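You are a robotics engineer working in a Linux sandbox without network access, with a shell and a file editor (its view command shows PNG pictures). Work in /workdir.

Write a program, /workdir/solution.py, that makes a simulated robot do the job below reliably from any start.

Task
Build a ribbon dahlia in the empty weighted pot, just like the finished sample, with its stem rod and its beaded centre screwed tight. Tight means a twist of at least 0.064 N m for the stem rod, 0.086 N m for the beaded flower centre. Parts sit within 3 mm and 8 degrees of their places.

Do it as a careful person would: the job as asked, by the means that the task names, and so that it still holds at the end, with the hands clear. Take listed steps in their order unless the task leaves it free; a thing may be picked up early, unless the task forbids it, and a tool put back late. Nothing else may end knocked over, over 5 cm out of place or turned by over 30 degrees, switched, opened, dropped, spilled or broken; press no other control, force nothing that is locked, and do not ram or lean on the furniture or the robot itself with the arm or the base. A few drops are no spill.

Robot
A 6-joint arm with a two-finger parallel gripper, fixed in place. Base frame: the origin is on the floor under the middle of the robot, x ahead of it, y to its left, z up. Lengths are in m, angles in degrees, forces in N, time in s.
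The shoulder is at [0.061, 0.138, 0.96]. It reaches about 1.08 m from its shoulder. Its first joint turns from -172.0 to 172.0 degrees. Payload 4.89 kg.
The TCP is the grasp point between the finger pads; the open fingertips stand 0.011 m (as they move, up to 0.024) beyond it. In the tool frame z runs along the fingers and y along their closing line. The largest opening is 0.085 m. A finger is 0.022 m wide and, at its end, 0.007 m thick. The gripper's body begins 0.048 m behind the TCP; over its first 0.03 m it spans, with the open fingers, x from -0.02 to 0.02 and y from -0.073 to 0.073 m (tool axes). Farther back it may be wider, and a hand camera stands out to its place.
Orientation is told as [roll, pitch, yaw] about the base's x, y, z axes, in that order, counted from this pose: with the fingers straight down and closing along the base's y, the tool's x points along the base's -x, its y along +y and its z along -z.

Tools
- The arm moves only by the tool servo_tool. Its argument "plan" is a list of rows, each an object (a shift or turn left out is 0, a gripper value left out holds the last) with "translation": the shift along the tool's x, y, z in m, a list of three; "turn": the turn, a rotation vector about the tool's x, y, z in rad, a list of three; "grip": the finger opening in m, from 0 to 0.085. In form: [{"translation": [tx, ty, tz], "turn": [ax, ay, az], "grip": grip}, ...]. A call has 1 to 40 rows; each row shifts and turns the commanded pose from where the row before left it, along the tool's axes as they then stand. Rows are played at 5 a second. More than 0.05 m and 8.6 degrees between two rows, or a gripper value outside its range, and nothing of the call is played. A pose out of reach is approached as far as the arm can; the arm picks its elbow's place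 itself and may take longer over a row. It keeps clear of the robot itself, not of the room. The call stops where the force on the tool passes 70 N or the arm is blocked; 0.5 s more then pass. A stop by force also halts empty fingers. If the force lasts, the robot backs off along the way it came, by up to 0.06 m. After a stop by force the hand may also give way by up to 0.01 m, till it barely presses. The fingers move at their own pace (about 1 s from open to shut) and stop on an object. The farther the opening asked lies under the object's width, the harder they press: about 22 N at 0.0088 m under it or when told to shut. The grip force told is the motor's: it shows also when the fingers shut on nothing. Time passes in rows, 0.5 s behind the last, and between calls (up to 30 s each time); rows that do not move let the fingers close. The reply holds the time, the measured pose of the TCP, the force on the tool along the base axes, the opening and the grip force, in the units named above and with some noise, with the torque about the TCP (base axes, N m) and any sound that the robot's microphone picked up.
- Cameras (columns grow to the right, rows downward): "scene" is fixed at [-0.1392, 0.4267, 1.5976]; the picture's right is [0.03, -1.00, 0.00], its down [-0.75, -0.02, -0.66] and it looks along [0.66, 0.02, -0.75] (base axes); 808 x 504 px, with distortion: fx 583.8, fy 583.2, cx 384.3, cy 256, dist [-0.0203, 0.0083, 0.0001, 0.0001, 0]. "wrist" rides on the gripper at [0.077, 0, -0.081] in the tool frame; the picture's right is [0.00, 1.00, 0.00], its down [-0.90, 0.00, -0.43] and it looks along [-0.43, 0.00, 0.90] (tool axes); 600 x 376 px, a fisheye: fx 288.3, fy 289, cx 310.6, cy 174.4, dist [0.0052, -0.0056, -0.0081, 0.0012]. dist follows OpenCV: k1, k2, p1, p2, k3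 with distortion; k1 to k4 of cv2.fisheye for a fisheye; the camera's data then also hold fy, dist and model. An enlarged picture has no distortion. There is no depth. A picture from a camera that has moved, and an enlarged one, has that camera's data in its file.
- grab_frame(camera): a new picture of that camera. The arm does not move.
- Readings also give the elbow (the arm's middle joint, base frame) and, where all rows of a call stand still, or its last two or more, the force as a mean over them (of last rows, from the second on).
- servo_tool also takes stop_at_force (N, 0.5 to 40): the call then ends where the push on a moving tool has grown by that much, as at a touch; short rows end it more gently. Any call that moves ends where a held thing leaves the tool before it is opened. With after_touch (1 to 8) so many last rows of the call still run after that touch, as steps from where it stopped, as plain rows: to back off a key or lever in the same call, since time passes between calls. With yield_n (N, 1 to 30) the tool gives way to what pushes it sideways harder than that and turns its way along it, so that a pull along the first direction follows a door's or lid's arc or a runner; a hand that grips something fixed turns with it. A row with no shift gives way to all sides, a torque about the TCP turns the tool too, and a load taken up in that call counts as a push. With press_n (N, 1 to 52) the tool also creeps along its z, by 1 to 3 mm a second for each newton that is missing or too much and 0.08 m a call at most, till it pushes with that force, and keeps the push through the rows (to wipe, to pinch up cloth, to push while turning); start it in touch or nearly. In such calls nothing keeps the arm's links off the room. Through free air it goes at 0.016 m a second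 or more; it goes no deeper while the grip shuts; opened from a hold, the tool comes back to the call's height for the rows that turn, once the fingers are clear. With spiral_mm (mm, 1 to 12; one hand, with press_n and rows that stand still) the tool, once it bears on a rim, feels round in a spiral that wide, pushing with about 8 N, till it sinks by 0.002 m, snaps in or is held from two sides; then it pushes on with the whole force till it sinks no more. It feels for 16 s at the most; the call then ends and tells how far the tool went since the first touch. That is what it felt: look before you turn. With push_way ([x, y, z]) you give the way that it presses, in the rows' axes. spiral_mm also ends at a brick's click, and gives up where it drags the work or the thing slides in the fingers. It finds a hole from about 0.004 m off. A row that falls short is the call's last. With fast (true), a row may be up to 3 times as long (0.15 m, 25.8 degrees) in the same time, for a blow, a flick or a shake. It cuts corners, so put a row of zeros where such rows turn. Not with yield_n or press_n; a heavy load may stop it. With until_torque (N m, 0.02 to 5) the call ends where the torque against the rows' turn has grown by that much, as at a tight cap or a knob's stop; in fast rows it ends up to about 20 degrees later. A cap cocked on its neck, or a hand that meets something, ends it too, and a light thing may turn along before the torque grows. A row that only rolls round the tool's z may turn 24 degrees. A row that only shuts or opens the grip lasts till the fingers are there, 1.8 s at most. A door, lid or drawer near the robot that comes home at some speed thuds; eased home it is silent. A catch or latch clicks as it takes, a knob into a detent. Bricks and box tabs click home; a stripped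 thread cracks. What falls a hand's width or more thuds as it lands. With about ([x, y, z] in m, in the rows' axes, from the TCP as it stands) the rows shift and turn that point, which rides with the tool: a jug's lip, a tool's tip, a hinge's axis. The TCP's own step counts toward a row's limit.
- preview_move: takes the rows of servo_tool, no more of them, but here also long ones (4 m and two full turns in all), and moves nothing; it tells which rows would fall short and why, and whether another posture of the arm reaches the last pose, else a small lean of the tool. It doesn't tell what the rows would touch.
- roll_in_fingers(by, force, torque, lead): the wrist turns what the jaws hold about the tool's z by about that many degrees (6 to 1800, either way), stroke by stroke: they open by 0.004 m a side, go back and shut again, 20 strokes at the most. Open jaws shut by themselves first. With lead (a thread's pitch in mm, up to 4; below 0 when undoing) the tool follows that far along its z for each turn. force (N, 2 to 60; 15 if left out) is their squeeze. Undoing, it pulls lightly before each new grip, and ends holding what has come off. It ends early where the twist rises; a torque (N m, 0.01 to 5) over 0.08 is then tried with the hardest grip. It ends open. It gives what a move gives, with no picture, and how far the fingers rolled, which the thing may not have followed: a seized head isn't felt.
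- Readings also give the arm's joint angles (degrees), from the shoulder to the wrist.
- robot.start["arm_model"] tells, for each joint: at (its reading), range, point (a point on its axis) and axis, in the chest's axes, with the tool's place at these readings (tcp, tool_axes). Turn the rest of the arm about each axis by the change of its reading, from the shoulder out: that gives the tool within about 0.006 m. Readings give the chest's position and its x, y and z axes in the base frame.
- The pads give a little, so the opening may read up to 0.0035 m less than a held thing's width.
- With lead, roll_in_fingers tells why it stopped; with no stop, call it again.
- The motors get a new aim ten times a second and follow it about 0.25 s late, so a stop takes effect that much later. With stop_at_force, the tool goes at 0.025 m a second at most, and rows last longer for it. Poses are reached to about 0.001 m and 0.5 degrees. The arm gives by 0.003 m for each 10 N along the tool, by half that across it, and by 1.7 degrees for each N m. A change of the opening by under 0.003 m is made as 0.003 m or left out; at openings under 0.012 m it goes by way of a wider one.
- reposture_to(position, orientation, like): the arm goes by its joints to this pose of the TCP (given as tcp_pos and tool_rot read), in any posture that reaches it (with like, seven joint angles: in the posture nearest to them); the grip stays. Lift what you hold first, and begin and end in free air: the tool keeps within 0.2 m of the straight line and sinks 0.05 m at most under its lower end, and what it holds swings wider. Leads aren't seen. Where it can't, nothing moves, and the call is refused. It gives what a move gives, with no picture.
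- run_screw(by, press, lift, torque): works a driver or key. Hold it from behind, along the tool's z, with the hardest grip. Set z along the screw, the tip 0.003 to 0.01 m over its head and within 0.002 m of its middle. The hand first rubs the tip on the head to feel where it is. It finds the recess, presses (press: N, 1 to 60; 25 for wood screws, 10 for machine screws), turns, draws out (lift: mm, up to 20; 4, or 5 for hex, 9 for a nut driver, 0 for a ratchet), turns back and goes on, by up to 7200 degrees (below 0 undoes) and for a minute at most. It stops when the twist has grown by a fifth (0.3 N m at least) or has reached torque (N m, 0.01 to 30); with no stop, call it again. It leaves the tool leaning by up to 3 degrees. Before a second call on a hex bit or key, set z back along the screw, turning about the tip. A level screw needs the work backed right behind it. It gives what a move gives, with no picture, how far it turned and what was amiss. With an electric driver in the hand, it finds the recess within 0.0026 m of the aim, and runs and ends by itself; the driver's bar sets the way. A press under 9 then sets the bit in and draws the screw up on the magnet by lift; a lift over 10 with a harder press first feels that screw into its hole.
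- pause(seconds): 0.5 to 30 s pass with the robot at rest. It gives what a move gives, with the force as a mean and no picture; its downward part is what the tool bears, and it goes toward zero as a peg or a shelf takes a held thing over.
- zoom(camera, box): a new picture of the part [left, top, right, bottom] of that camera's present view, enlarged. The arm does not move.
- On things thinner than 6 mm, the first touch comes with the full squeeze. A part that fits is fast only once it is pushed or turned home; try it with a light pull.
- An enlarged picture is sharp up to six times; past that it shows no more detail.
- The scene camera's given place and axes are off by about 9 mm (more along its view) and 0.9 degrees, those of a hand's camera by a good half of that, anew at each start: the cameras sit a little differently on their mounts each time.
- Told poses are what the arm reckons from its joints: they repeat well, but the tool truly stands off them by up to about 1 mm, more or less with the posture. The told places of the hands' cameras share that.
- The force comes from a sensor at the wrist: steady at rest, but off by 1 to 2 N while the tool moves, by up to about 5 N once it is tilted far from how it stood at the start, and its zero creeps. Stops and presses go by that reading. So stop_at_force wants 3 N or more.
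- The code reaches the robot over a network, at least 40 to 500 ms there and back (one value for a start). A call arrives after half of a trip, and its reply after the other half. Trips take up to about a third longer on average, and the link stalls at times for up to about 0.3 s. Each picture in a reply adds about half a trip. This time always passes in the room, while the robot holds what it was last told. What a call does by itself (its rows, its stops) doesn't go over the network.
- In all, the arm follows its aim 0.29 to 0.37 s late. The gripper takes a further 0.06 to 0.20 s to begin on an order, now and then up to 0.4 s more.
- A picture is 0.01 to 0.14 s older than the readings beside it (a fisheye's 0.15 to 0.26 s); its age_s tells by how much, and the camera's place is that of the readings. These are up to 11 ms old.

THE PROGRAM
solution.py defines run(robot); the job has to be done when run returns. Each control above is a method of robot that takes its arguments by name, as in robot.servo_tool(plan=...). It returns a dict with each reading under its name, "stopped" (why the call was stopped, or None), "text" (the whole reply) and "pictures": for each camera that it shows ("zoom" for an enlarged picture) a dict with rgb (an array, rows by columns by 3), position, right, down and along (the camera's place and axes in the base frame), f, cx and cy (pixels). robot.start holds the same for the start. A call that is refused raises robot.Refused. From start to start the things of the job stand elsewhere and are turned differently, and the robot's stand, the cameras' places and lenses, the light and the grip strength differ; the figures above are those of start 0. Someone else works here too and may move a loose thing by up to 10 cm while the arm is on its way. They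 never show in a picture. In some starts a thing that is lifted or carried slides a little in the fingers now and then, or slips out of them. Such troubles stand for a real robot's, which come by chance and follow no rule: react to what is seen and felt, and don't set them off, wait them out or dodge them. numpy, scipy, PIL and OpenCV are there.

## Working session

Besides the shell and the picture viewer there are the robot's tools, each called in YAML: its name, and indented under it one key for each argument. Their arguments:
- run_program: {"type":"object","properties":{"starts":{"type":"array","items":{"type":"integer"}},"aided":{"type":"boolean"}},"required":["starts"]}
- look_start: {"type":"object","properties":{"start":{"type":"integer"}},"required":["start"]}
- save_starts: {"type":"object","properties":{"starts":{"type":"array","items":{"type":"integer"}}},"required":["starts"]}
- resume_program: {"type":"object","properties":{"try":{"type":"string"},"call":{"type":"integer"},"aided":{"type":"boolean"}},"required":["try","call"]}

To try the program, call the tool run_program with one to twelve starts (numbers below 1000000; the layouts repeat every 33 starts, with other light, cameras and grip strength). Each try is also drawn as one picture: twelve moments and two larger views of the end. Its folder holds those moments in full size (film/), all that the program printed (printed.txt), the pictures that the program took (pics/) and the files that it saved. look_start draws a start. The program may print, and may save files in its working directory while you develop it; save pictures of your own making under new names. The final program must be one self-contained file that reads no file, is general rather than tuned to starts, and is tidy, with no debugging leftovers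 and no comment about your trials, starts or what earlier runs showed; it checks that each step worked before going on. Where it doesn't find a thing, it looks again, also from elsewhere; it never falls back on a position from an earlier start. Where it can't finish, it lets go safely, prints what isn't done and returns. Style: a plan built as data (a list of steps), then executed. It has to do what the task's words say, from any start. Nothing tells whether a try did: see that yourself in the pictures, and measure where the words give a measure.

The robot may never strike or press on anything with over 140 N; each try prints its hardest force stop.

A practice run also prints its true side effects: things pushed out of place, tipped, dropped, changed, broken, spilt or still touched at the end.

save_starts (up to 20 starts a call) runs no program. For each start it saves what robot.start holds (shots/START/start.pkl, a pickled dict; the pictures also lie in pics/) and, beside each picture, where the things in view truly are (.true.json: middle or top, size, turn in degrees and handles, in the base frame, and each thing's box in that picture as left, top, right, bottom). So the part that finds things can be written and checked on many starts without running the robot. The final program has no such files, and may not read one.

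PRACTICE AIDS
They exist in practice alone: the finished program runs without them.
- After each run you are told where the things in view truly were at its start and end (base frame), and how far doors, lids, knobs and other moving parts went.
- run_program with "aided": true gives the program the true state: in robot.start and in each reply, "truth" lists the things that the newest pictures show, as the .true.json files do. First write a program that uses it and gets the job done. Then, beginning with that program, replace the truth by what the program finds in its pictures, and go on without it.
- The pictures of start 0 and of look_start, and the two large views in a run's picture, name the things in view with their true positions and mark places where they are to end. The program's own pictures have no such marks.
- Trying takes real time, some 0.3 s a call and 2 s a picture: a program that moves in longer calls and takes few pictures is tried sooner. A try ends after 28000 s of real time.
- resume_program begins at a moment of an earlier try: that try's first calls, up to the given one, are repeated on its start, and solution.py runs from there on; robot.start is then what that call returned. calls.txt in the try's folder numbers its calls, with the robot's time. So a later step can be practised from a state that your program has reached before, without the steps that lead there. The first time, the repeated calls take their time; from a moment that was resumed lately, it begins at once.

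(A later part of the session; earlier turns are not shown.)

```bash
cd /workdir && cat src/k_plan.py src/i_hand.py
```

```text
# --------------------------------------------------------------------------- the plan

@dataclass(frozen=True)
class Step:
    name: str
    action: object
    details: tuple = ()


ATTEMPTS = 5
PLAN = [
    Step("find the empty pot", Builder.find_pot),
    Step("stand the stem rod in the pot", Builder.start_thread, (ROD,)),
    Step("screw the stem rod down", Builder.screw_down, (ROD, 60.0)),
    Step("tighten the stem rod", Builder.tighten, (ROD, 0.13)),
    *(Step(f"slide the {kind.name} on the rod", Builder.slide_on, (kind,))
      for kind in (SLEEVE, COLLAR, SLEEVE, COLLAR, CALYX, LARGEST, LARGE, MEDIUM, SMALL, SMALLEST)),
    Step("set the beaded centre on the rod", Builder.start_thread, (CENTRE,)),
    Step("screw the beaded centre down", Builder.screw_down, (CENTRE, 100.0)),
    Step("tighten the beaded centre", Builder.tighten, (CENTRE, 0.15)),
    Step("look the flower over and clear the hand", Builder.finish),
]


def run(robot):
    builder = Builder(robot)
    for number, step in enumerate(PLAN):
        for builder.attempt in range(ATTEMPTS):
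            try:
                step.action(builder, *step.details)
                break
            except Trouble as trouble:
                print(f"{step.name}: {trouble}")
                with suppress(Trouble):
                    builder.recover(trouble)
        else:
            builder.give_up()
            print("Not done:", "; ".join(later.name for later in PLAN[number:]))
            return
    print("The dahlia is built.")

# --------------------------------------------------------------------------- handling

class Hand:
    """Takes parts up, knows how they sit in the fingers, and puts them down again."""

    def __init__(self, arm, camera, space, bench):
        self.arm, self.camera, self.space, self.bench = arm, camera, space, bench
        self.kind = self.held = self.origin = self.gripped = None

    def holds(self, kind, held):
        self.kind, self.held = kind, held
        self.space.load = kind.bulk(held) if kind else np.zeros((0, 3))

    def clutter(self, kind, sighting, pose):
        """How much of the room for the open fingers is taken by other things, from 0 to 1."""
        x, y = np.meshgrid(np.linspace(-0.012, 0.012, 9), kind.opening / 2 + np.linspace(0, 0.01, 5))
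        x, y = np.vstack([x, x]), np.vstack([y, -y])
        tips = pose.to_world(np.stack([x, y, 0 * x + fingertip(kind.opening)], axis=-1))
        board_top = self.bench.height + BOARD
        taken = sighting.colours.shows("any", tips)[0]
        on_board = sighting.colours.shows("board", level(tips) + board_top * UP)[0]
        return float(np.mean(taken + 3 * on_board * (tips[..., 2] < board_top + 0.001)))

    def choose_grasp(self, kind, sighting, usable, attempt):
        """The easiest yaw and lean of the fingers that also let the part be put in its place."""
        placed = sighting.placed
        outward, choices = heading(placed.top), []
        for turned, lean in product(range(-150, 151, 10), range(-45, 46, 5)):
            if kind.overlap(lean) > 0.0035:
                pose = kind.grasp(placed, outward + turned, lean)
                slant, closing = angle_between(pose.R[:, 2], -UP), abs(pose.R[2, 1])
                cost = (abs(lean) / 25 + (slant / 45) ** 4 + 3 * closing + abs(turned - 50 * (attempt % 2)) / 200
                        + (0 if kind is ROD else 3 * self.clutter(kind, sighting, pose)))
                choices.append((cost, outward + turned, lean, pose))
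        for _, yaw, lean, pose in sorted(choices, key=lambda choice: choice[0]):
            lowest = pose.p[2] + (fingertip(kind.widths[0]) * pose.R[2, 2] - FINGER_HALF_WIDTH * abs(pose.R[2, 0])
                                  - kind.opening / 2 * abs(pose.R[2, 1]))
            if (lowest > self.bench.height + 0.0015 and usable(placed.seen_from(pose), pose)
                    and all(self.space.fits(near, kind.opening, but=("rod",))
                            for near in (pose, pose.shifted(0.02 * UP), pose.backed(0.05)))):
                return yaw, lean
        raise Trouble(f"the fingers cannot get at the {kind.name}")

    def seen_again(self, shape, guesses, reach, belief):
        """Finds a shape whose place is nearly known in one more close picture."""
        offsets, _ = outline(shape, guesses[0], self.arm.pose.to_world(CAMERA))
        view = self.camera.close_up(guesses[0].top + offsets, 0.005 + reach)
        return locate([view], shape, guesses, reach, belief)

    def take(self, kind, sighting, usable, attempt):
        """Grips a part on the bench."""
        arm, placed = self.arm, sighting.placed
        yaw, lean = self.choose_grasp(kind, sighting, usable, attempt)
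        pose = kind.grasp(placed, yaw, lean)
        above = pose.backed(0.05)
        self.space.travel(above, kind.opening)
        arm.settle(above, placed.seen_from(pose).top)
        seen, support = self.seen_again(kind.shape, [placed], 0.004, near_to(placed, 0.0005, 1))
        if support < GOOD_SUPPORT - 0.15 or norm(seen.top - placed.top) > 0.003:
            raise Trouble(f"the {kind.name} is no longer where it was")
        if arm.probe(pose) > max(0.0015, kind.overlap(lean) - 0.004):
            arm.move(above)
            raise Trouble(f"the fingers met something before they were round the {kind.name}")
        arm.grip(0.0)
        if not kind.widths[0] <= arm.width <= kind.widths[1]:
            width = arm.width
            arm.grip(kind.opening)
            arm.move(above)
            raise Trouble(f"the fingers closed to {1000 * width:.0f} mm, which is not the {kind.name}")
        held = placed.seen_from(arm.pose)
        self.origin, self.gripped = placed, arm.pose
        self.space.things.pop("rod", None)
        self.holds(kind, Placed(held.top * [1, 0, 1], unit(held.axis * [1, 0, 1])))

    def lift(self):
        """Raises the held part over the low things."""
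        arm = self.arm
        rise = max(0.02, self.space.floor + 0.005 - arm.aim.to_world(self.space.load)[:, 2].min())
        clear, high = arm.aim.shifted(0.02 * UP), self.space.raised(arm.aim, arm.aim.p[2] + rise)
        arm.follow(line(arm.aim, clear, step=0.007) + line(clear, high, step=0.015))

    def is_empty(self):
        return self.arm.width < self.kind.widths[0] - 0.002

    def check_hold(self):
        """Measures how the part sits in the fingers; returns how far its lower end has moved."""
        kind, pose, before = self.kind, self.arm.pose, self.held
        if self.is_empty():
            raise Trouble(f"the {kind.name} is no longer in the fingers")
        shape, mark = kind.in_fingers
        play = 4.0 if kind.is_wide else 1.0

        def in_hand(placed):
            return Placed(placed.below(-mark), placed.axis).seen_from(pose)

        def belief(placed):
            local = in_hand(placed)
            return np.concatenate([(local.top - before.top) / [0.0005 * play, 0.0003 * play, 0.002],
                                   (local.axis - before.axis) / np.radians([2, 0.5 * play, 2])])

        placed = before.carried_to(pose)
        guesses = [Placed(placed.below(mark), turn(pose.R[:, 1], angle) @ placed.axis)
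                   for angle in ((0,) if kind is ROD else (0, -10, 10, -20, 20))]
        seen, support = self.seen_again(shape, guesses, 0.025 if kind is ROD else 0.008, belief)
        if support < GOOD_SUPPORT - 0.15:
            return 0.0
        held = in_hand(seen)
        if kind is not ROD and not kind.is_wide and angle_between(held.axis, before.axis) < 3.5:
            held = Placed(held.top, before.axis)
        self.holds(kind, held)
        return float(norm(held.below(kind.height) - before.below(kind.height)))

    def pose_for(self, bottom, yaw, kind=None, held=None):
        """The pose that holds a part upright, with its lower end at a place."""
        kind, held = kind or self.kind, held or self.held
        return placing(held.below(kind.height), bottom, uprighting(held.axis, yaw))

    def let_go(self):
        self.arm.grip(self.kind.opening)
        self.holds(None, None)

    def put_back(self):
        """Sets the held part down as it lay, and leaves it."""
        arm, R = self.arm, self.gripped.R
        pose = placing(self.held.top, self.origin.top, rotation(swing(R @ self.held.axis, self.origin.axis)) @ R)
        self.space.travel(self.space.raised(pose, pose.p[2] + 0.06))
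        arm.move(pose.shifted(0.02 * UP), step=0.015)
        arm.probe(pose.shifted(-0.005 * UP))
        self.let_go()
        arm.move(arm.aim.backed(0.05))
```

```bash
cd /workdir && cat dev/res.py build.sh dev/brief.sh && ls runs | tail -25 && tail -5 runs/032_start449/calls.txt && cat runs/032_start449/printed.txt && ls runs/032_start449
```

```text
def _builder(robot,pot,mount,sample,stack=(),wound=0.0):
    b=Builder.__new__(Builder); st=robot.start
    robot.start=dict(st,pictures={}); Builder.__init__(b,robot); robot.start=st
    b.camera.mount=np.array([*np.array(mount[0])*1e-3,*np.radians(mount[1])]); b.camera.wide()
    b.bench.pot=np.array(pot)*1e-3; b.bench.height=b.bench.pot[2]-POT_HEIGHT; b.space.floor=b.bench.height+LOW_THINGS
    b.bench.bearing=bearing_of(b.bench.pot-SHOULDER)+5
    b.space.put('sample',sample,(FLOWER_RADIUS+0.01,0.0,b.bench.pot[2]+FLOWER_HEIGHT))
    b.stack=list(stack); b.wound=wound; b.note_flower(); _T['b']=b
    return b
#!/bin/sh
cd /workdir
if [ "$1" = spy ]; then cat src/*.py dev/spy.py > solution.py; else cat src/*.py > solution.py; fi
python -c "import ast,sys; ast.parse(open('solution.py').read())" && wc -l solution.py
#!/bin/sh
# brief log: steps, troubles, twists, grasp, weak fits
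for r in "$@"; do echo "#### $r"; awk '/ su /{ if ($5+0<0.55) print substr($0,1,150); next } /touch/{next} /lifted/{next} {print substr($0,1,260)}' /workdir/runs/$r/log.txt; done
030_start232
030_start238
030_start250
030_start258
030_start260
031_start429
031_start432
031_start433
031_start435
031_start439
031_start440
031_start441
031_start442
031_start443
031_start454
032_start431
032_start445
032_start446
032_start449
032_start450
032_start452
032_start453
032_start455
032_start460
032_start461
741 1135.4 s servo_tool
742 1135.4 s zoom
743 1138.4 s servo_tool
744 1138.4 s zoom
745 1140.9 s servo_tool
The dahlia is built.
calls.txt
film
film.png
pics
printed.txt
solution.py
```

```bash
cd /workdir && cat src/a_geometry.py src/b_arm.py src/g_parts.py
```

```text
"""Builds a ribbon dahlia in the empty pot, like the finished sample.

The hand camera maps the bench and finds each part by its colour and size. Close
pictures then give the place and the axis of the part's hub, on the bench and again
in the fingers. The job itself is the list PLAN at the end of this file.
Lengths are in m and angles in degrees.
"""
from contextlib import suppress
from dataclasses import dataclass, replace
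from itertools import islice, product

import cv2
import numpy as np
from scipy import ndimage
from scipy.optimize import least_squares
from scipy.spatial.transform import Rotation

UP = np.array([0.0, 0.0, 1.0])
FINGERS_DOWN = np.diag([-1.0, 1.0, -1.0])


class Trouble(Exception):
    """A step did not work; the message says what was seen or felt."""


class PotMoved(Trouble):
    """The pot is not seen where it last stood."""


# --------------------------------------------------------------------------- geometry

def norm(v):
    return np.linalg.norm(v, axis=-1)


def unit(v):
    v = np.asarray(v, float)
    return v / np.maximum(norm(v), 1e-12)[..., None]


def level(v):
    return np.asarray(v, float) * [1.0, 1.0, 0.0]


def bearing_of(v):
    return np.degrees(np.arctan2(v[1], v[0]))


def toward(bearing):
    return np.array([np.cos(np.radians(bearing)), np.sin(np.radians(bearing)), 0.0])


def wrap(angle, period=360.0):
    return (angle + period / 2) % period - period / 2


def angle_between(a, b):
    return np.degrees(np.arccos(np.clip(unit(a) @ unit(b), -1.0, 1.0)))


def rotation(vector):
    return cv2.Rodrigues(np.array(vector, float))[0]


def turn(axis, angle):
    return rotation(unit(axis) * np.radians(angle))


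def swing(a, b):
    """Rotation vector of the shortest turn from direction a to direction b."""
    return unit(np.cross(a, b)) * np.radians(angle_between(a, b))


def across(axis):
    """Two unit vectors at right angles to the axis and to each other."""
    first = unit(np.cross(axis, np.eye(3)[np.argmin(np.abs(axis))]))
    return first, np.cross(axis, first)


def facing(yaw, lean=0.0):
    """Tool axes for fingers that point down and lean toward the bearing yaw."""
    return turn(UP, yaw) @ turn([0, 1, 0], -lean) @ FINGERS_DOWN


@dataclass(frozen=True, eq=False)
class Pose:
    """Place and axes of the tool."""
    p: np.ndarray
    R: np.ndarray

    def to_world(self, local):
        return self.p + np.asarray(local) @ self.R.T

    def to_local(self, world):
        return (np.asarray(world) - self.p) @ self.R

    def shifted(self, shift):
        return Pose(self.p + shift, self.R)

    def backed(self, distance):
        """This pose, drawn back along the fingers."""
        return self.shifted(-distance * self.R[:, 2])

    def turned(self, point, angle):
        """This pose, turned about the upright line through a point."""
        spin = turn(UP, angle)
        return Pose(point + spin @ (self.p - point), spin @ self.R)


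def uprighting(axis, yaw):
    """Tool axes, at about this yaw, that set an axis of the tool frame upright."""
    return facing(yaw) @ rotation(swing(axis, -UP))


def placing(local, world, R):
    """The pose with axes R that brings a point of the tool frame to a place."""
    return Pose(np.asarray(world) - R @ local, R)


def arc(pose, point, angle):
    """Poses along a turn about the upright line through a point."""
    count = max(1, int(np.ceil(abs(angle) / 8.0)))
    return [pose.turned(point, angle * (k + 1) / count) for k in range(count)]


@dataclass(frozen=True, eq=False)
class Placed:
    """Where a round thing is: the middle of its top, and the axis that points out of it."""
    top: np.ndarray
    axis: np.ndarray

    @property
    def tilt(self):
        return angle_between(self.axis, UP)

    def below(self, depth):
        return self.top - depth * self.axis

    def shifted(self, shift):
        return Placed(self.top + shift, self.axis)

    def seen_from(self, pose):
        return Placed(pose.to_local(self.top), self.axis @ pose.R)

    def carried_to(self, pose):
        return Placed(pose.to_world(self.top), pose.R @ self.axis)


# --------------------------------------------------------------------------- the arm

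SHOULDER = np.array([0.06, 0.0, 0.96])
SIDE_OFFSET, WRIST_OFFSET, WRIST_TO_TCP = 0.133, 0.1, 0.242
MAX_STRETCH, MAX_ROLL = 0.806, 160.0
FULL_OPENING, FINGER_HALF_WIDTH, PALM = 0.085, 0.011, 0.048
CAMERA = np.array([0.077, 0.0, -0.081])


def heading(point):
    """Angle of the first joint when the wrist stands over a point."""
    flat = level(point - SHOULDER)
    return bearing_of(flat) - np.degrees(np.arcsin(min(1.0, SIDE_OFFSET / norm(flat))))


def wrist_joints(pose):
    """Middles of the three wrist joints, from the hand inward."""
    last = pose.p - WRIST_TO_TCP * pose.R[:, 2]
    left = toward(heading(last) + 90)
    middle = last - WRIST_OFFSET * unit(np.cross(pose.R[:, 2], left))
    return last, middle, middle - SIDE_OFFSET * left


def lean_and_yaw(pose):
    """The tool's lean as a rotation vector, and its yaw, within half a turn of the arm's."""
    lean = swing(UP, -pose.R[:, 2])
    yaw = bearing_of((rotation(-lean) @ pose.R @ FINGERS_DOWN)[:, 0])
    arm = heading(pose.p - WRIST_TO_TCP * pose.R[:, 2])
    return lean, arm + wrap(yaw - arm)


def reachable(pose, spare=0.0):
    last, middle, first = wrist_joints(pose)
    outward, hand = unit(last - middle), -pose.R[:, 0]
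    return (0.25 < norm(first - SHOULDER) < MAX_STRETCH - spare
            and angle_between(outward, hand) < MAX_ROLL - 600 * max(spare, 0.0)
            and abs(pose.R[:, 2] @ unit(middle - first)) < 0.85)


def fingertip(opening):
    """How far the fingertips stand beyond the TCP at an opening."""
    return float(np.interp(opening, [0.0, 0.03, 0.05, 0.06, 0.07, 0.076, 0.085],
                           [0.024, 0.024, 0.0225, 0.021, 0.018, 0.016, 0.011]))


def line(start, end, step=0.045, angle=8.0):
    """Poses along the straight way from one pose to another, without the first."""
    (lean0, yaw0), (lean1, yaw1) = lean_and_yaw(start), lean_and_yaw(end)
    turning = abs(yaw1 - yaw0) + np.degrees(norm(lean1 - lean0))
    count = max(1, int(np.ceil(max(norm(end.p - start.p) / step, turning / angle))))
    return [Pose(start.p + s * (end.p - start.p),
                 rotation(lean0 + s * (lean1 - lean0)) @ facing(yaw0 + s * (yaw1 - yaw0)))
            for s in np.arange(1, count + 1) / count]


class Arm:
    """Sends absolute poses as servo rows, and keeps the newest readings."""

    def __init__(self, robot):
        self.robot = robot
        self.read(robot.start)
        self.aim = self.pose
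        self.opening = self.width

    def read(self, reply):
        axes = Rotation.from_euler("xyz", reply["tool_rot"], degrees=True).as_matrix()
        self.pose = Pose(np.array(reply["tcp_pos"], float), axes @ FINGERS_DOWN)
        self.wrench = np.array([reply["ft_force"], reply["ft_torque"]], float) @ self.pose.R
        self.width = reply["grip_width"]
        return reply

    def follow(self, steps, touch=None):
        """Plays poses and finger openings in turn. Tells whether a touch of this force ended it."""
        rows = []
        for step in steps:
            if isinstance(step, Pose):
                shift = self.aim.to_local(step.p)
                spin = Rotation.from_matrix(self.aim.R.T @ step.R).as_rotvec()
                rows.append({"translation": shift.round(7).tolist(), "turn": spin.round(7).tolist()})
                self.aim = step
            else:
                self.opening = float(step)
                rows.append({"grip": self.opening})
        limits = {"stop_at_force": touch} if touch else {}
        for first in range(0, len(rows), 40):
            try:
                reply = self.read(self.robot.servo_tool(plan=rows[first:first + 40], **limits))
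            except self.robot.Refused as refusal:
                self.aim = self.pose
                raise Trouble(f"the arm refused a move ({refusal})") from refusal
            if reply["stopped"] or "out of reach" in reply["text"]:
                miss, self.aim = norm(self.aim.p - self.pose.p), self.pose
                if touch and "force" in (reply["stopped"] or ""):
                    return True
                if reply["stopped"] or miss > 0.01 or first + 40 < len(rows):
                    raise Trouble(f"the arm did not get there ({reply['stopped'] or 'out of reach'})")
        return False

    def move(self, pose, step=0.045):
        self.follow(line(self.aim, pose, step))

    def grip(self, opening):
        self.follow([opening])

    def feel(self, count=2):
        """Steadies the force and torque, kept in the tool's axes, by more readings at rest."""
        readings = []
        for _ in range(count):
            self.follow([self.aim])
            readings.append(self.wrench)
        self.wrench = np.mean(readings, axis=0)
        return self.wrench

    def load_since(self, free, point):
        """The upward push, and the twist about the upright through a point, since a reading."""
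        force, torque = (self.wrench - free) @ self.pose.R.T
        return force[2], (torque + np.cross(self.pose.p - point, force))[2]

    def settle(self, pose, point=(0.0, 0.0, 0.0)):
        """Goes to a nearby pose, and corrects until a point of the tool frame is in place."""
        goal = pose.to_world(point)
        self.move(pose, step=0.02)
        for _ in range(3):
            miss = goal - self.pose.to_world(point)
            if np.abs(miss).max() < 0.00062:
                break
            self.aim = self.pose
            askew = angle_between(self.pose.R[:, 2], pose.R[:, 2]) > 0.45
            self.move(pose if askew else self.pose.shifted(miss))

    def probe(self, pose, touch=4.0):
        """Goes slowly to a pose unless something is in the way; returns how far short it ends."""
        way, short = unit(pose.p - self.aim.p), np.inf
        for _ in range(6):
            if not self.follow(line(self.aim, pose, step=0.005), touch):
                return 0.0
            short, before = float((pose.p - self.pose.p) @ way), short
            if short < 0.001 or short > before - 0.001:
                break
        return max(short, 0.0)

# --------------------------------------------------------------------------- the parts

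@dataclass(frozen=True)
class Kind:
    """A kind of part: how it looks and how the fingers take it."""
    name: str
    colour: str
    shares: tuple      # of its colour, in the BANDS round its axis
    shape: Shape
    height: float      # of its hub
    radius: float      # over its petals or leaves
    widths: tuple      # least and greatest finger opening when it is held
    bearing: float     # how far under its top the middle line of the pads crosses its axis
    depth: float       # how far under its top the fingertips may come

    @property
    def opening(self):
        return min(FULL_OPENING, self.widths[1] + (0.006 if self.widths[1] < 0.02 else 0.011))

    @property
    def is_wide(self):
        """Whether the fingers take it by its petals."""
        return self.widths[0] > 0.03

    @property
    def in_fingers(self):
        """The edges that show between the fingers, and how far under the top they begin."""
        if self.shape is ROD_SHAPE:
            return FOOT, FOOT_DEPTH
        return replace(self.shape, sides=(), rims=self.shape.rims and (*self.shape.rims, CHAMFER)), 0.0

    @property
    def on_pot(self):
        """The edges that show when it is in its place."""
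        if self.shape is ROD_SHAPE or not self.shape.rims:
            return self.shape
        return Shape(rims=(self.shape.rims[0], CHAMFER), shown=115.0)

    def offset(self, lean):
        """How far toward the lower corner of leaning fingertips a short hub is taken."""
        return float(np.clip(0.0003 * lean, -0.0045, 0.0045)) if self.depth < 0.009 and not self.is_wide else 0.0

    def overlap(self, lean):
        """How far the fingertips reach past the bearing point when they lean against the axis."""
        corner = (FINGER_HALF_WIDTH - abs(self.offset(lean))) * abs(np.sin(np.radians(lean)))
        return (self.depth - self.bearing - corner) / np.cos(np.radians(lean))

    def grasp(self, placed, yaw, lean):
        """The pose that takes the part; yaw and lean count from the part's own axis."""
        R = rotation(swing(UP, placed.axis)) @ facing(yaw, lean)
        pad = fingertip(np.mean(self.widths)) - self.overlap(lean)
        return placing([self.offset(lean), 0, pad], placed.below(self.bearing), R)

    def bulk(self, placed):
        """Points round the room that the part takes up."""
        first, second = across(placed.axis)
        rim = [self.radius * (np.cos(a) * first + np.sin(a) * second) for a in np.arange(12) * np.pi / 6]
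        depths = np.linspace(0, self.height, 2 + int(self.height / 0.03))
        return np.array([placed.below(depth) + offset for depth in depths for offset in rim])


def hub(radius, shown):
    """A tube whose outside shows down to some depth."""
    return Shape(rims=((radius, 0.0002), (0.00322, 0.0007)), arcs=((radius, shown),),
                 sides=((radius, 0.002, shown - 0.001),))


def ring(name, colour, outer_shares, *sizes):
    return Kind(f"{name} petal ring", colour, (0, 0.15, 0.8, 1, *outer_shares), hub(0.00798, 0.0107),
                0.013, *sizes)


def stem(length, base):
    """The rod's tip and shaft, down to the top of a hub of some radius."""
    cuts = np.linspace(0.001, length - 0.006, 2 + int(length / 0.05))
    rims = ((0.0019, 0.0), (base, length)) + (() if base == FOOT_RADIUS else ((CHAMFER[0], length),))
    return Shape(rims=rims, arcs=((ROD_RADIUS, 0.0083),), shown=180.0 if base == FOOT_RADIUS else 125.0,
                 sides=tuple((ROD_RADIUS, *ends) for ends in zip(cuts, cuts[1:])), grain=0.0006)


BENCH_GUESS, BOARD, LOW_THINGS = 0.76, 0.018, 0.062
POT_RADIUS, POT_HEIGHT, POT_SHARES = 0.053, 0.052, (0, 0, 0, 0, 0, 0, 0, 0.03, 0.68, 0.17, 0.02)
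INSERT = Shape(rims=((0.008, 0.0), (0.004, 0.0)))
FLOWER_RADIUS, FLOWER_HEIGHT = 0.068, 0.198
CHAMFER = (0.004, 0.0001)
PITCH, THREAD = 0.001, 0.006
FULL_TURNS = 360 * THREAD / PITCH
ROD_RADIUS, ROD_STANDS, FOOT_RADIUS, FOOT_DEPTH = 0.003, 0.176, 0.0093, 0.162
ROD_SHAPE = replace(stem(FOOT_DEPTH, FOOT_RADIUS), arcs=((FOOT_RADIUS, ROD_STANDS),), grain=0.0007)
FOOT = Shape(rims=((FOOT_RADIUS, 0.0),), arcs=((FOOT_RADIUS, ROD_STANDS - FOOT_DEPTH),),
             sides=((ROD_RADIUS, -0.03, -0.008),), shown=150.0, grain=0.0007)
HUB_WIDTHS = (0.0125, 0.0175)

ROD = Kind("stem rod", "yellow", (1, 0.75, 0.22, 0, 0, 0), ROD_SHAPE,
           0.184, FOOT_RADIUS, (0.003, 0.009), 0.016, 0.034)
ROD_BY_FOOT = replace(ROD, widths=(0.015, 0.022), bearing=0.166, depth=0.175)
SLEEVE = Kind("stem sleeve", "green", (0.93, 0.7, 0.2, 0.02, 0, 0), hub(0.00646, 0.0216),
              0.022, 0.0065, (0.0095, 0.0155), 0.0, 0.014)
COLLAR = Kind("leaf collar", "green", (0.9, 0.87, 0.5, 0.38, 0.34, 0.29, 0.22, 0.16), hub(0.00696, 0.0136),
              0.014, 0.052, (0.0105, 0.0165), 0.0, 0.008)
CALYX = Kind("calyx", "green", (0.85, 1, 1, 0.9, 0.45, 0.02, 0), Shape(rims=hub(0.00796, 0.0).rims),
             0.015, 0.024, (0.036, 0.05), 0.001, 0.011)
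LARGEST = ring("largest", "purple", (1, 1, 1, 1, 0.8, 0.21, 0), 0.066, HUB_WIDTHS, 0.0, 0.0074)
LARGE = ring("large", "purple", (1, 1, 1, 0.95, 0.39, 0.02, 0), 0.057, HUB_WIDTHS, 0.0, 0.007)
MEDIUM = ring("medium", "pink", (1, 1, 0.98, 0.53, 0.06, 0), 0.047, HUB_WIDTHS, 0.0, 0.006)
SMALL = ring("small", "pink", (1, 0.98, 0.5, 0.05, 0), 0.038, (0.062, 0.079), -0.007, 0.007)
SMALLEST = replace(ring("smallest", "beige", (), 0.0265, (0.043, 0.056), -0.005, 0.009),
                   shares=(0.5, 0.45, 0.95, 1, 0.85, 0.28, 0.02, 0.01))
CENTRE = Kind("beaded centre", "yellow", (1, 1, 0.82, 0.12, 0, 0),
              Shape(balls=((0.0121, 0.0115),), arcs=((0.009, 0.028),), grain=0.0009),
              0.028, 0.0125, (0.02, 0.027), 0.0115, 0.0185)
KINDS = (ROD, SLEEVE, COLLAR, CALYX, LARGEST, LARGE, MEDIUM, SMALL, SMALLEST, CENTRE)
```

```bash
cd /workdir && cat src/h_bench.py src/f_travel.py src/c_camera.py
```

```text
# --------------------------------------------------------------------------- finding things

SURVEYS = ((0.63, (-30, -10, 10, 30)), (0.56, (-44, -22, 0, 22, 44)), (0.45, (-90, -60, -30, 0, 30, 60, 90)))
SURVEY_BOX = (170, 0, 450, 280)
# Views of the pot's insert: turn, outward lean, sideways lean, and the insert's place in the tool frame.
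MOUNT_VIEWS = ((0, 0, 0, (0, 0, 0.14)), (-55, 0, 0, (0, 0.04, 0.13)), (-110, 0, 0, (0, 0, 0.06)),
               (0, 5, 22, (0, 0, 0.09)), (0, 0, 0, (0, 0, 0.05)), (55, 0, 0, (0, -0.04, 0.13)),
               (110, 0, 0, (0, 0, 0.06)), (0, 5, -22, (0, 0, 0.09)), (0, 28, 0, (0, 0, 0.09)))
MAY_MOVE, WORK_AREA = 0.12, 0.62
GOOD_SUPPORT = 0.6


@dataclass(frozen=True)
class Sighting:
    """A part on the bench, and the colours round it."""
    placed: Placed
    colours: ColourMap


def distinct(spots):
    """The places of scored spots, the best first, without those that repeat a better one."""
    places = []
    for _, place in sorted(spots, key=lambda spot: spot[0]):
        if all(norm(level(place - other)) > 0.025 for other in places):
            places.append(place)
    return places


class Bench:
    """Finds the pot, the sample and the parts with the hand camera."""

    def __init__(self, robot, arm, camera, space):
        self.arm, self.camera, self.space = arm, camera, space
        self.height, self.pot, self.cast = BENCH_GUESS, None, None
        self.views, self.leads = [], {}
        self.bearing = self.bearing_of_petals([View(picture) for picture in robot.start["pictures"].values()])

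    def bearing_of_petals(self, views):
        """Where, seen from the robot, some pictures show purple and pink on the bench."""
        bearings, radii = np.meshgrid(np.arange(-150, 151, 0.5), np.arange(0.3, 1.1, 0.005))
        grid = level(SHOULDER) + radii[..., None] * np.stack(
            [np.cos(np.radians(bearings)), np.sin(np.radians(bearings)), 0 * bearings], axis=-1)
        grid[..., 2] = self.part_level
        maps = [ColourMap(view) for view in views]
        found = [bearings[sum((colours.shows(colour, grid)[0] for colours in maps), 0 * bearings) > 0.9]
                 for colour in ("purple", "pink")]
        middles = [np.median(some) for some in found if len(some) > 10]
        return float(np.mean(middles)) if middles else heading(self.arm.pose.p)

    @property
    def part_level(self):
        return self.height + BOARD + 0.011

    def survey(self, attempt):
        """Takes pictures of the whole bench; later attempts look from other and more places."""
        radius, offsets = SURVEYS[min(attempt, len(SURVEYS) - 1)]
        if bearing_of(self.arm.pose.p) > self.bearing:
            offsets = offsets[::-1]
        self.views = []
        for offset in offsets:
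            bearing = self.bearing + offset
            place = level(SHOULDER) + radius * toward(bearing) + (self.height + 0.47) * UP
            with suppress(Trouble):
                self.space.travel(Pose(place, facing(bearing, 10)))
            self.views += [self.camera.wide(), self.camera.zoom(SURVEY_BOX)]
        self.cast = np.median([unit(grey_of(view.rgb)) for view in self.views[1::2]], axis=0)

    def surveyed(self):
        """Colour maps of the survey, each with the middle of the bench that it shows."""
        for view in self.views:
            view = View(view.picture, view.tool, self.camera.mount)
            yield ColourMap(view), level(view.eye) + 0.25 * unit(level(view.axes[:, 2]))

    def spot_pots(self):
        """Notes the sample as an obstacle; returns the places where the other pot may stand."""
        top, surveyed = self.height + POT_HEIGHT, list(self.surveyed())
        ours, others = [], []
        for place in distinct([spot for colours, middle in surveyed
                               for spot in colours.spots("clay", POT_SHARES, middle + top * UP, 0.42)]):
            if self.pot is None:
                green = max(colours.bands("green", Placed(place, UP))[:7].mean() for colours, _ in surveyed)
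                (ours if green < 0.02 else others).append(place)
            else:
                (ours if norm(place - self.pot) < MAY_MOVE else others).append(place)
        for place in others[:1]:
            self.space.put("sample", place, (FLOWER_RADIUS + 0.01, 0.0, top + FLOWER_HEIGHT))
        return ours

    def spot_parts(self, kind, colours, middle, span):
        """Scored places in one picture where a part of this kind may lie."""
        rivals = [other for other in KINDS if other.colour == kind.colour]
        spots = []
        for misfit, place in colours.spots(kind.colour, kind.shares, level(middle) + self.part_level * UP, span):
            if (norm(level(place - SHOULDER)) < 1.08 and (self.pot is None or norm(place - self.pot) < WORK_AREA)
                    and not self.space.hides(colours.view.eye, place)):
                fits = {other: colours.misfit(other.colour, other.shares, Placed(place, UP)) for other in rivals}
                board = colours.bands("board", Placed(place, UP))[BANDS[:-1] > 0.7 * kind.radius][:3].mean()
                spots.append((misfit + fits[kind] - min(fits.values()) + max(0.0, 0.2 - 1.5 * board), place))
        return spots

    def leads_for(self, kind):
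        """Where the survey shows parts of a kind, the likeliest first."""
        if kind not in self.leads:
            self.leads[kind] = distinct([spot for colours, middle in self.surveyed()
                                         for spot in self.spot_parts(kind, colours, middle, 0.42)])[:5]
        return self.leads[kind]

    def lost(self, kind, point):
        """Notes that a part fell at a point, so that it is looked for under that point first."""
        self.leads_for(kind).insert(0, level(point) + self.part_level * UP)

    def look_at(self, target, distance, turned=0.0):
        self.space.travel(self.space.best(viewpoints(target, distance, turned), FULL_OPENING), FULL_OPENING)

    def measure_mount(self, place):
        """Finds the pot's insert near a place, and from many sides the camera's true mount."""
        self.look_at(place, 0.14)
        spots = ColourMap(self.camera.wide()).spots("clay", POT_SHARES, place, MAY_MOVE + POT_RADIUS)
        if not spots:
            raise Trouble("the pot is not where it was seen")
        start = insert = distinct(spots)[0]
        outward, sightings, misses = heading(start), [], 0
        for turned, lean, sideways, local in MOUNT_VIEWS:
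            poses = [placing(np.array(local), insert, turn(toward(outward), sideways)
                             @ turn(toward(outward + 90), -lean - more) @ facing(outward + turned))
                     for more in (0, 5, 10, 15, 20)]
            poses = [pose for pose in poses if self.space.fits(pose, FULL_OPENING, room=0.02)]
            if not poses:
                continue
            self.space.travel(poses[0])
            view, guess = self.camera.close_up(insert, 0.035), Placed(insert, UP)
            placed, support = locate([view], INSERT, [guess], 0.022, near_to(guess, 0.02, 0.5))
            if support > GOOD_SUPPORT + 0.05:
                sightings.append((view, view.pixels(placed.top)))
                self.camera.mount, insert, scatter = measured_mount(sightings, start)
            else:
                misses += 1
            if misses > 2:
                break
        if len(sightings) < 6 or scatter > 0.0003:
            self.camera.mount = np.zeros(6)
            raise Trouble("the views of the pot's insert do not agree")
        self.pot, self.height = insert, insert[2] - POT_HEIGHT
        self.space.floor = self.height + LOW_THINGS
        self.space.put("flower", insert, (POT_RADIUS, 0.0, insert[2]))

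    def two_views(self, target, distance, points, margin, sides):
        views = []
        for turned in sides:
            self.look_at(target, distance, turned)
            views.append(self.camera.close_up(points, margin))
        return views

    def inspect(self, kind, place, colours, sides):
        """The exact place and axis of a part of this kind at a spot, or None."""
        top = place + (kind.height - 0.011) * UP
        if kind is ROD:
            views = self.two_views(top, 0.06, [top, place], 0.022, sides)
            guesses = [Placed(top, UP)]
        else:
            views = self.two_views(place, 0.085, place, 0.03, sides)
            guesses = [Placed(top, axis) for axis in axes_round(UP, 66, 11)
                       if kind.shape.sides or all(angle_between(axis, view.eye - top) < 68 for view in views)]
        placed, support = locate(views, kind.shape, guesses, 0.02)
        if support < GOOD_SUPPORT or not 0.008 < placed.top[2] - self.height < kind.height + 0.045:
            return None
        if kind is not ROD:
            plane = Placed(placed.below(0.003), placed.axis)
            fits = {other: colours.misfit(other.colour, other.shares, plane)
                    for other in KINDS if other.colour == kind.colour}
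            if fits[kind] > min(0.55, min(fits.values()) + 0.05):
                return None
        return Placed(placed.top, UP) if placed.tilt < (1.5 if kind is ROD else 4.0) else placed

    def search_near(self, kind, lead, sides, rejected):
        """A sighting of a part of this kind at a place or as far from it as it may have moved, or None."""
        for _ in range(2):
            self.look_at(lead + (0.173 if kind is ROD else 0.0) * UP, 0.06 if kind is ROD else 0.085, sides[0])
            colours = ColourMap(self.camera.wide(), self.cast)
            places = distinct([(misfit + norm(place - lead), place)
                               for misfit, place in self.spot_parts(kind, colours, lead, MAY_MOVE + kind.radius)
                               if all(norm(place - other) > 0.015 for other in rejected)])
            if not places:
                break
            placed = self.inspect(kind, places[0], colours, sides)
            if placed:
                return Sighting(placed, colours)
            rejected.append(places[0])
        return None

    def find(self, kind, attempt):
        """Looks for a part where it was last seen, then round there, then over the whole bench."""
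        sides = ((-35, 35), (-55, 10), (-10, 55))[attempt % 3]
        for surveys in range(len(SURVEYS) + 1):
            if surveys:
                self.arm.grip(FULL_OPENING)
                self.survey(surveys - 1)
                self.leads = {}
            leads, rejected = self.leads_for(kind), []
            while leads:
                with suppress(Trouble):
                    sighting = self.search_near(kind, leads[0], sides, rejected)
                    if sighting:
                        leads[0] = level(sighting.placed.top) + self.part_level * UP
                        if kind is ROD:
                            self.space.put("rod", leads[0], (ROD_RADIUS, 0.0, sighting.placed.top[2]))
                        return sighting
                leads.pop(0)
        raise Trouble(f"no {kind.name} is to be seen")

# --------------------------------------------------------------------------- keeping clear

def body_balls(pose, opening):
    """Balls (middles and radii) that cover the hand, its camera and the wrist; fingers first."""
    half, balls = opening / 2, []
    for side in (-1, 1):
        balls += [(0, side * (half + 0.002), fingertip(opening) - 0.012, 0.012),
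                  (0, side * (half + 0.012), -0.02, 0.018)]
    balls += [(0, side * (0.043 + 0.12 * opening), -0.055, 0.021) for side in (-1, 1)]
    balls += [(0, 0, -0.07, 0.03), (0, 0, -0.11, 0.042), (0, 0, -0.17, 0.045),
              (CAMERA[0], 0, CAMERA[2] - 0.012, 0.028)]
    balls = np.array(balls)
    last, middle, first = wrist_joints(pose)
    wrist = [last, middle, (middle + first) / 2, first, first + 0.2 * (first - middle),
             first + 0.08 * unit(SHOULDER - first), first + 0.16 * unit(SHOULDER - first)]
    return (np.vstack([pose.to_world(balls[:, :3]), wrist]),
            np.concatenate([balls[:, 3], [0.046] * len(wrist)]))


class Space:
    """What stands on the bench, as upright cylinders over a floor that covers all low things."""

    def __init__(self, arm, floor):
        self.arm, self.floor = arm, floor
        self.things = {}
        self.load = np.zeros((0, 3))

    def put(self, name, point, *cylinders):
        """Notes a thing that is made of cylinders (radius, bottom, top) round a point."""
        self.things[name] = [(point[0], point[1], *cylinder) for cylinder in cylinders]

    def gaps(self, points, but=()):
        """How far each point is from the nearest thing."""
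        gaps = points[:, 2] - (-np.inf if "floor" in but else self.floor)
        for name, cylinders in self.things.items():
            for x, y, radius, bottom, top in () if name in but else cylinders:
                aside = np.maximum(np.hypot(points[:, 0] - x, points[:, 1] - y) - radius, 0)
                above = np.maximum(np.maximum(points[:, 2] - top, bottom - points[:, 2]), 0)
                gaps = np.minimum(gaps, np.hypot(aside, above))
        return gaps

    def hides(self, eye, point):
        return self.gaps(np.linspace(eye, point, 100), but=("floor", "rod")).min() < 0.003

    def clearance(self, pose, opening):
        middles, radii = body_balls(pose, opening)
        return float(np.concatenate([self.gaps(middles) - radii, self.gaps(pose.to_world(self.load))]).min())

    def fits(self, pose, opening, but=(), room=0.008, spare=0.0):
        """Whether the hand can work at a pose; its fingers may come down among the low things."""
        middles, radii = body_balls(pose, opening)
        return (reachable(pose, spare) and (self.gaps(middles, ("floor", *but)) - radii).min() > room + spare
                and (middles[4:, 2] - radii[4:]).min() > self.floor - 0.025 + spare)

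    def best(self, choices, opening, room=0.012):
        """The first of some poses that the arm reaches with room to spare."""
        for pose in choices:
            if reachable(pose) and self.clearance(pose, opening) > room:
                return pose
        raise Trouble("the arm cannot get there")

    def shortfall(self, way, opening):
        """By how much a way comes nearer to things than it should."""
        ends = [(pose.p, min(self.clearance(pose, opening), 0.025)) for pose in (way[0], way[-1])]
        worst = 0.0
        for start, end in zip(way, way[1:]):
            for pose in line(start, end, step=0.015, angle=10.0)[:-1]:
                if not reachable(pose, spare=-0.004):
                    return np.inf
                wanted = min([0.025] + [gap - 0.003 + 0.15 * norm(pose.p - p) for p, gap in ends])
                worst = max(worst, wanted - self.clearance(pose, opening))
        return worst

    def raised(self, pose, height, inward=0.0):
        """A pose at least so high, drawn toward the robot as far as the arm's reach needs."""
        back = -unit(level(pose.p - SHOULDER))
        via = Pose(level(pose.p) + max(height, pose.p[2]) * UP + inward * back, pose.R)
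        for _ in range(60):
            if reachable(via, spare=-0.002):
                break
            via = via.shifted(0.005 * back)
        return via

    def ways(self, start, goal):
        """Ways from one pose to another, the shortest first."""
        ways = [[start, goal]]
        low, high = sorted((start.p[2], goal.p[2]))
        heights = [low + 0.05, high, high + 0.04, high + 0.1, self.floor + 0.25, self.floor + 0.35]
        for height, inward in product(heights, (0.0, 0.08, 0.2)):
            first, second = self.raised(start, height, inward), self.raised(goal, height, inward)
            middle = line(first, second, step=0.01)
            middle = middle[len(middle) // 2]
            ways += [[start, first, goal], [start, second, goal], [start, middle, goal],
                     [start, first, second, goal]]
        return sorted(ways, key=lambda way: sum(norm(b.p - a.p) for a, b in zip(way, way[1:])))

    def travel(self, goal, opening=None, step=0.04):
        """Goes to a pose by the shortest way that keeps clear."""
        arm = self.arm
        widest = arm.width if opening is None else max(arm.width, opening)
        tried = []
        for way in self.ways(arm.aim, goal):
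            tried.append((self.shortfall(way, widest), way))
            if tried[-1][0] <= 0:
                break
        short, way = min(tried, key=lambda entry: entry[0])
        if short > 0.015:
            raise Trouble("no clear way leads there")
        steps = []
        for start, end in zip(way, way[1:]):
            steps += line(start, end, step)
        if opening is not None and opening != arm.opening:
            steps.insert(len(steps) if opening > arm.opening else 0, opening)
        arm.follow(steps + [goal, goal])


def viewpoints(target, distance, turned=0.0):
    """Poses that have the target ahead of the fingers, the most upright first."""
    outward = heading(target)
    for lean, more in product((0, 5, 10, 15, 20, 26, 32), (0.0, 0.03)):
        R = turn(toward(outward + 90), -lean) @ facing(outward + turned)
        yield placing([0, 0, distance + more], target, R)


# --------------------------------------------------------------------------- pictures

class View:
    """A picture and its camera. A mount (shift and turn, tool axes) corrects the told camera."""

    def __init__(self, picture, tool=None, mount=None):
        self.picture, self.tool = picture, tool
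        self.rgb = picture["rgb"]
        self.eye = np.array(picture["position"], float)
        self.axes = np.stack([picture["right"], picture["down"], picture["along"]], axis=1)
        self.focal = np.array([picture["f"], picture.get("fy", picture["f"])])
        self.middle = np.array([picture["cx"], picture["cy"]])
        if mount is not None:
            self.eye = self.eye + tool.R @ mount[:3]
            self.axes = rotation(tool.R @ mount[3:]) @ self.axes

    def pixels(self, points):
        local = (np.asarray(points) - self.eye) @ self.axes
        flat, depth = local[..., :2], local[..., 2:]
        if self.picture.get("model") == "fisheye":
            radius = np.maximum(norm(flat), 1e-9)[..., None]
            angle = np.arctan2(radius, depth)
            bend = np.polyval([*self.picture["dist"][::-1], 1.0], angle ** 2)
            flat = flat / radius * angle * bend
        else:
            flat = flat / np.maximum(depth, 1e-6)
        return self.middle + self.focal * flat

    def ray(self, pixel):
        """Direction through a pixel of a picture without distortion."""
        return unit(self.axes @ [*((pixel - self.middle) / self.focal), 1.0])

    def scale(self, point):
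        """Pixels per metre at a point."""
        return self.focal[0] / norm(point - self.eye)

    def inside(self, pixels):
        return np.all((pixels >= 1) & (pixels <= np.array(self.rgb.shape[1::-1]) - 2), axis=-1)


def sample(image, pixels):
    return cv2.remap(image, pixels.astype(np.float32), None, cv2.INTER_LINEAR,
                     borderMode=cv2.BORDER_REPLICATE)


class HandCamera:
    """Takes pictures with the wrist camera, corrected by its measured mount."""

    def __init__(self, robot, arm):
        self.robot, self.arm = robot, arm
        self.mount = np.zeros(6)
        self.wide()

    def wide(self):
        reply = self.robot.grab_frame(camera="wrist")
        self.newest = View(reply["pictures"]["wrist"], self.arm.pose, self.mount)
        return self.newest

    def zoom(self, box):
        reply = self.robot.zoom(camera="wrist", box=[float(b) for b in box])
        return View(reply["pictures"]["zoom"], self.arm.pose, self.mount)

    def close_up(self, points, margin):
        """An enlarged picture that holds the points and a margin round them."""
        points = self.newest.tool.to_world(self.arm.pose.to_local(np.atleast_2d(points)))
        pixels = self.newest.pixels(points)
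        size = np.array(self.newest.rgb.shape[1::-1])
        room = np.array([[margin * self.newest.scale(point)] for point in points])
        low, high = (pixels - room).min(axis=0), (pixels + room).max(axis=0)
        half = np.clip((high - low).max() / 2, 45, size[1] / 2)
        middle = np.clip((low + high) / 2, half, size - half)
        return self.zoom([*(middle - half), *(middle + half)])
```

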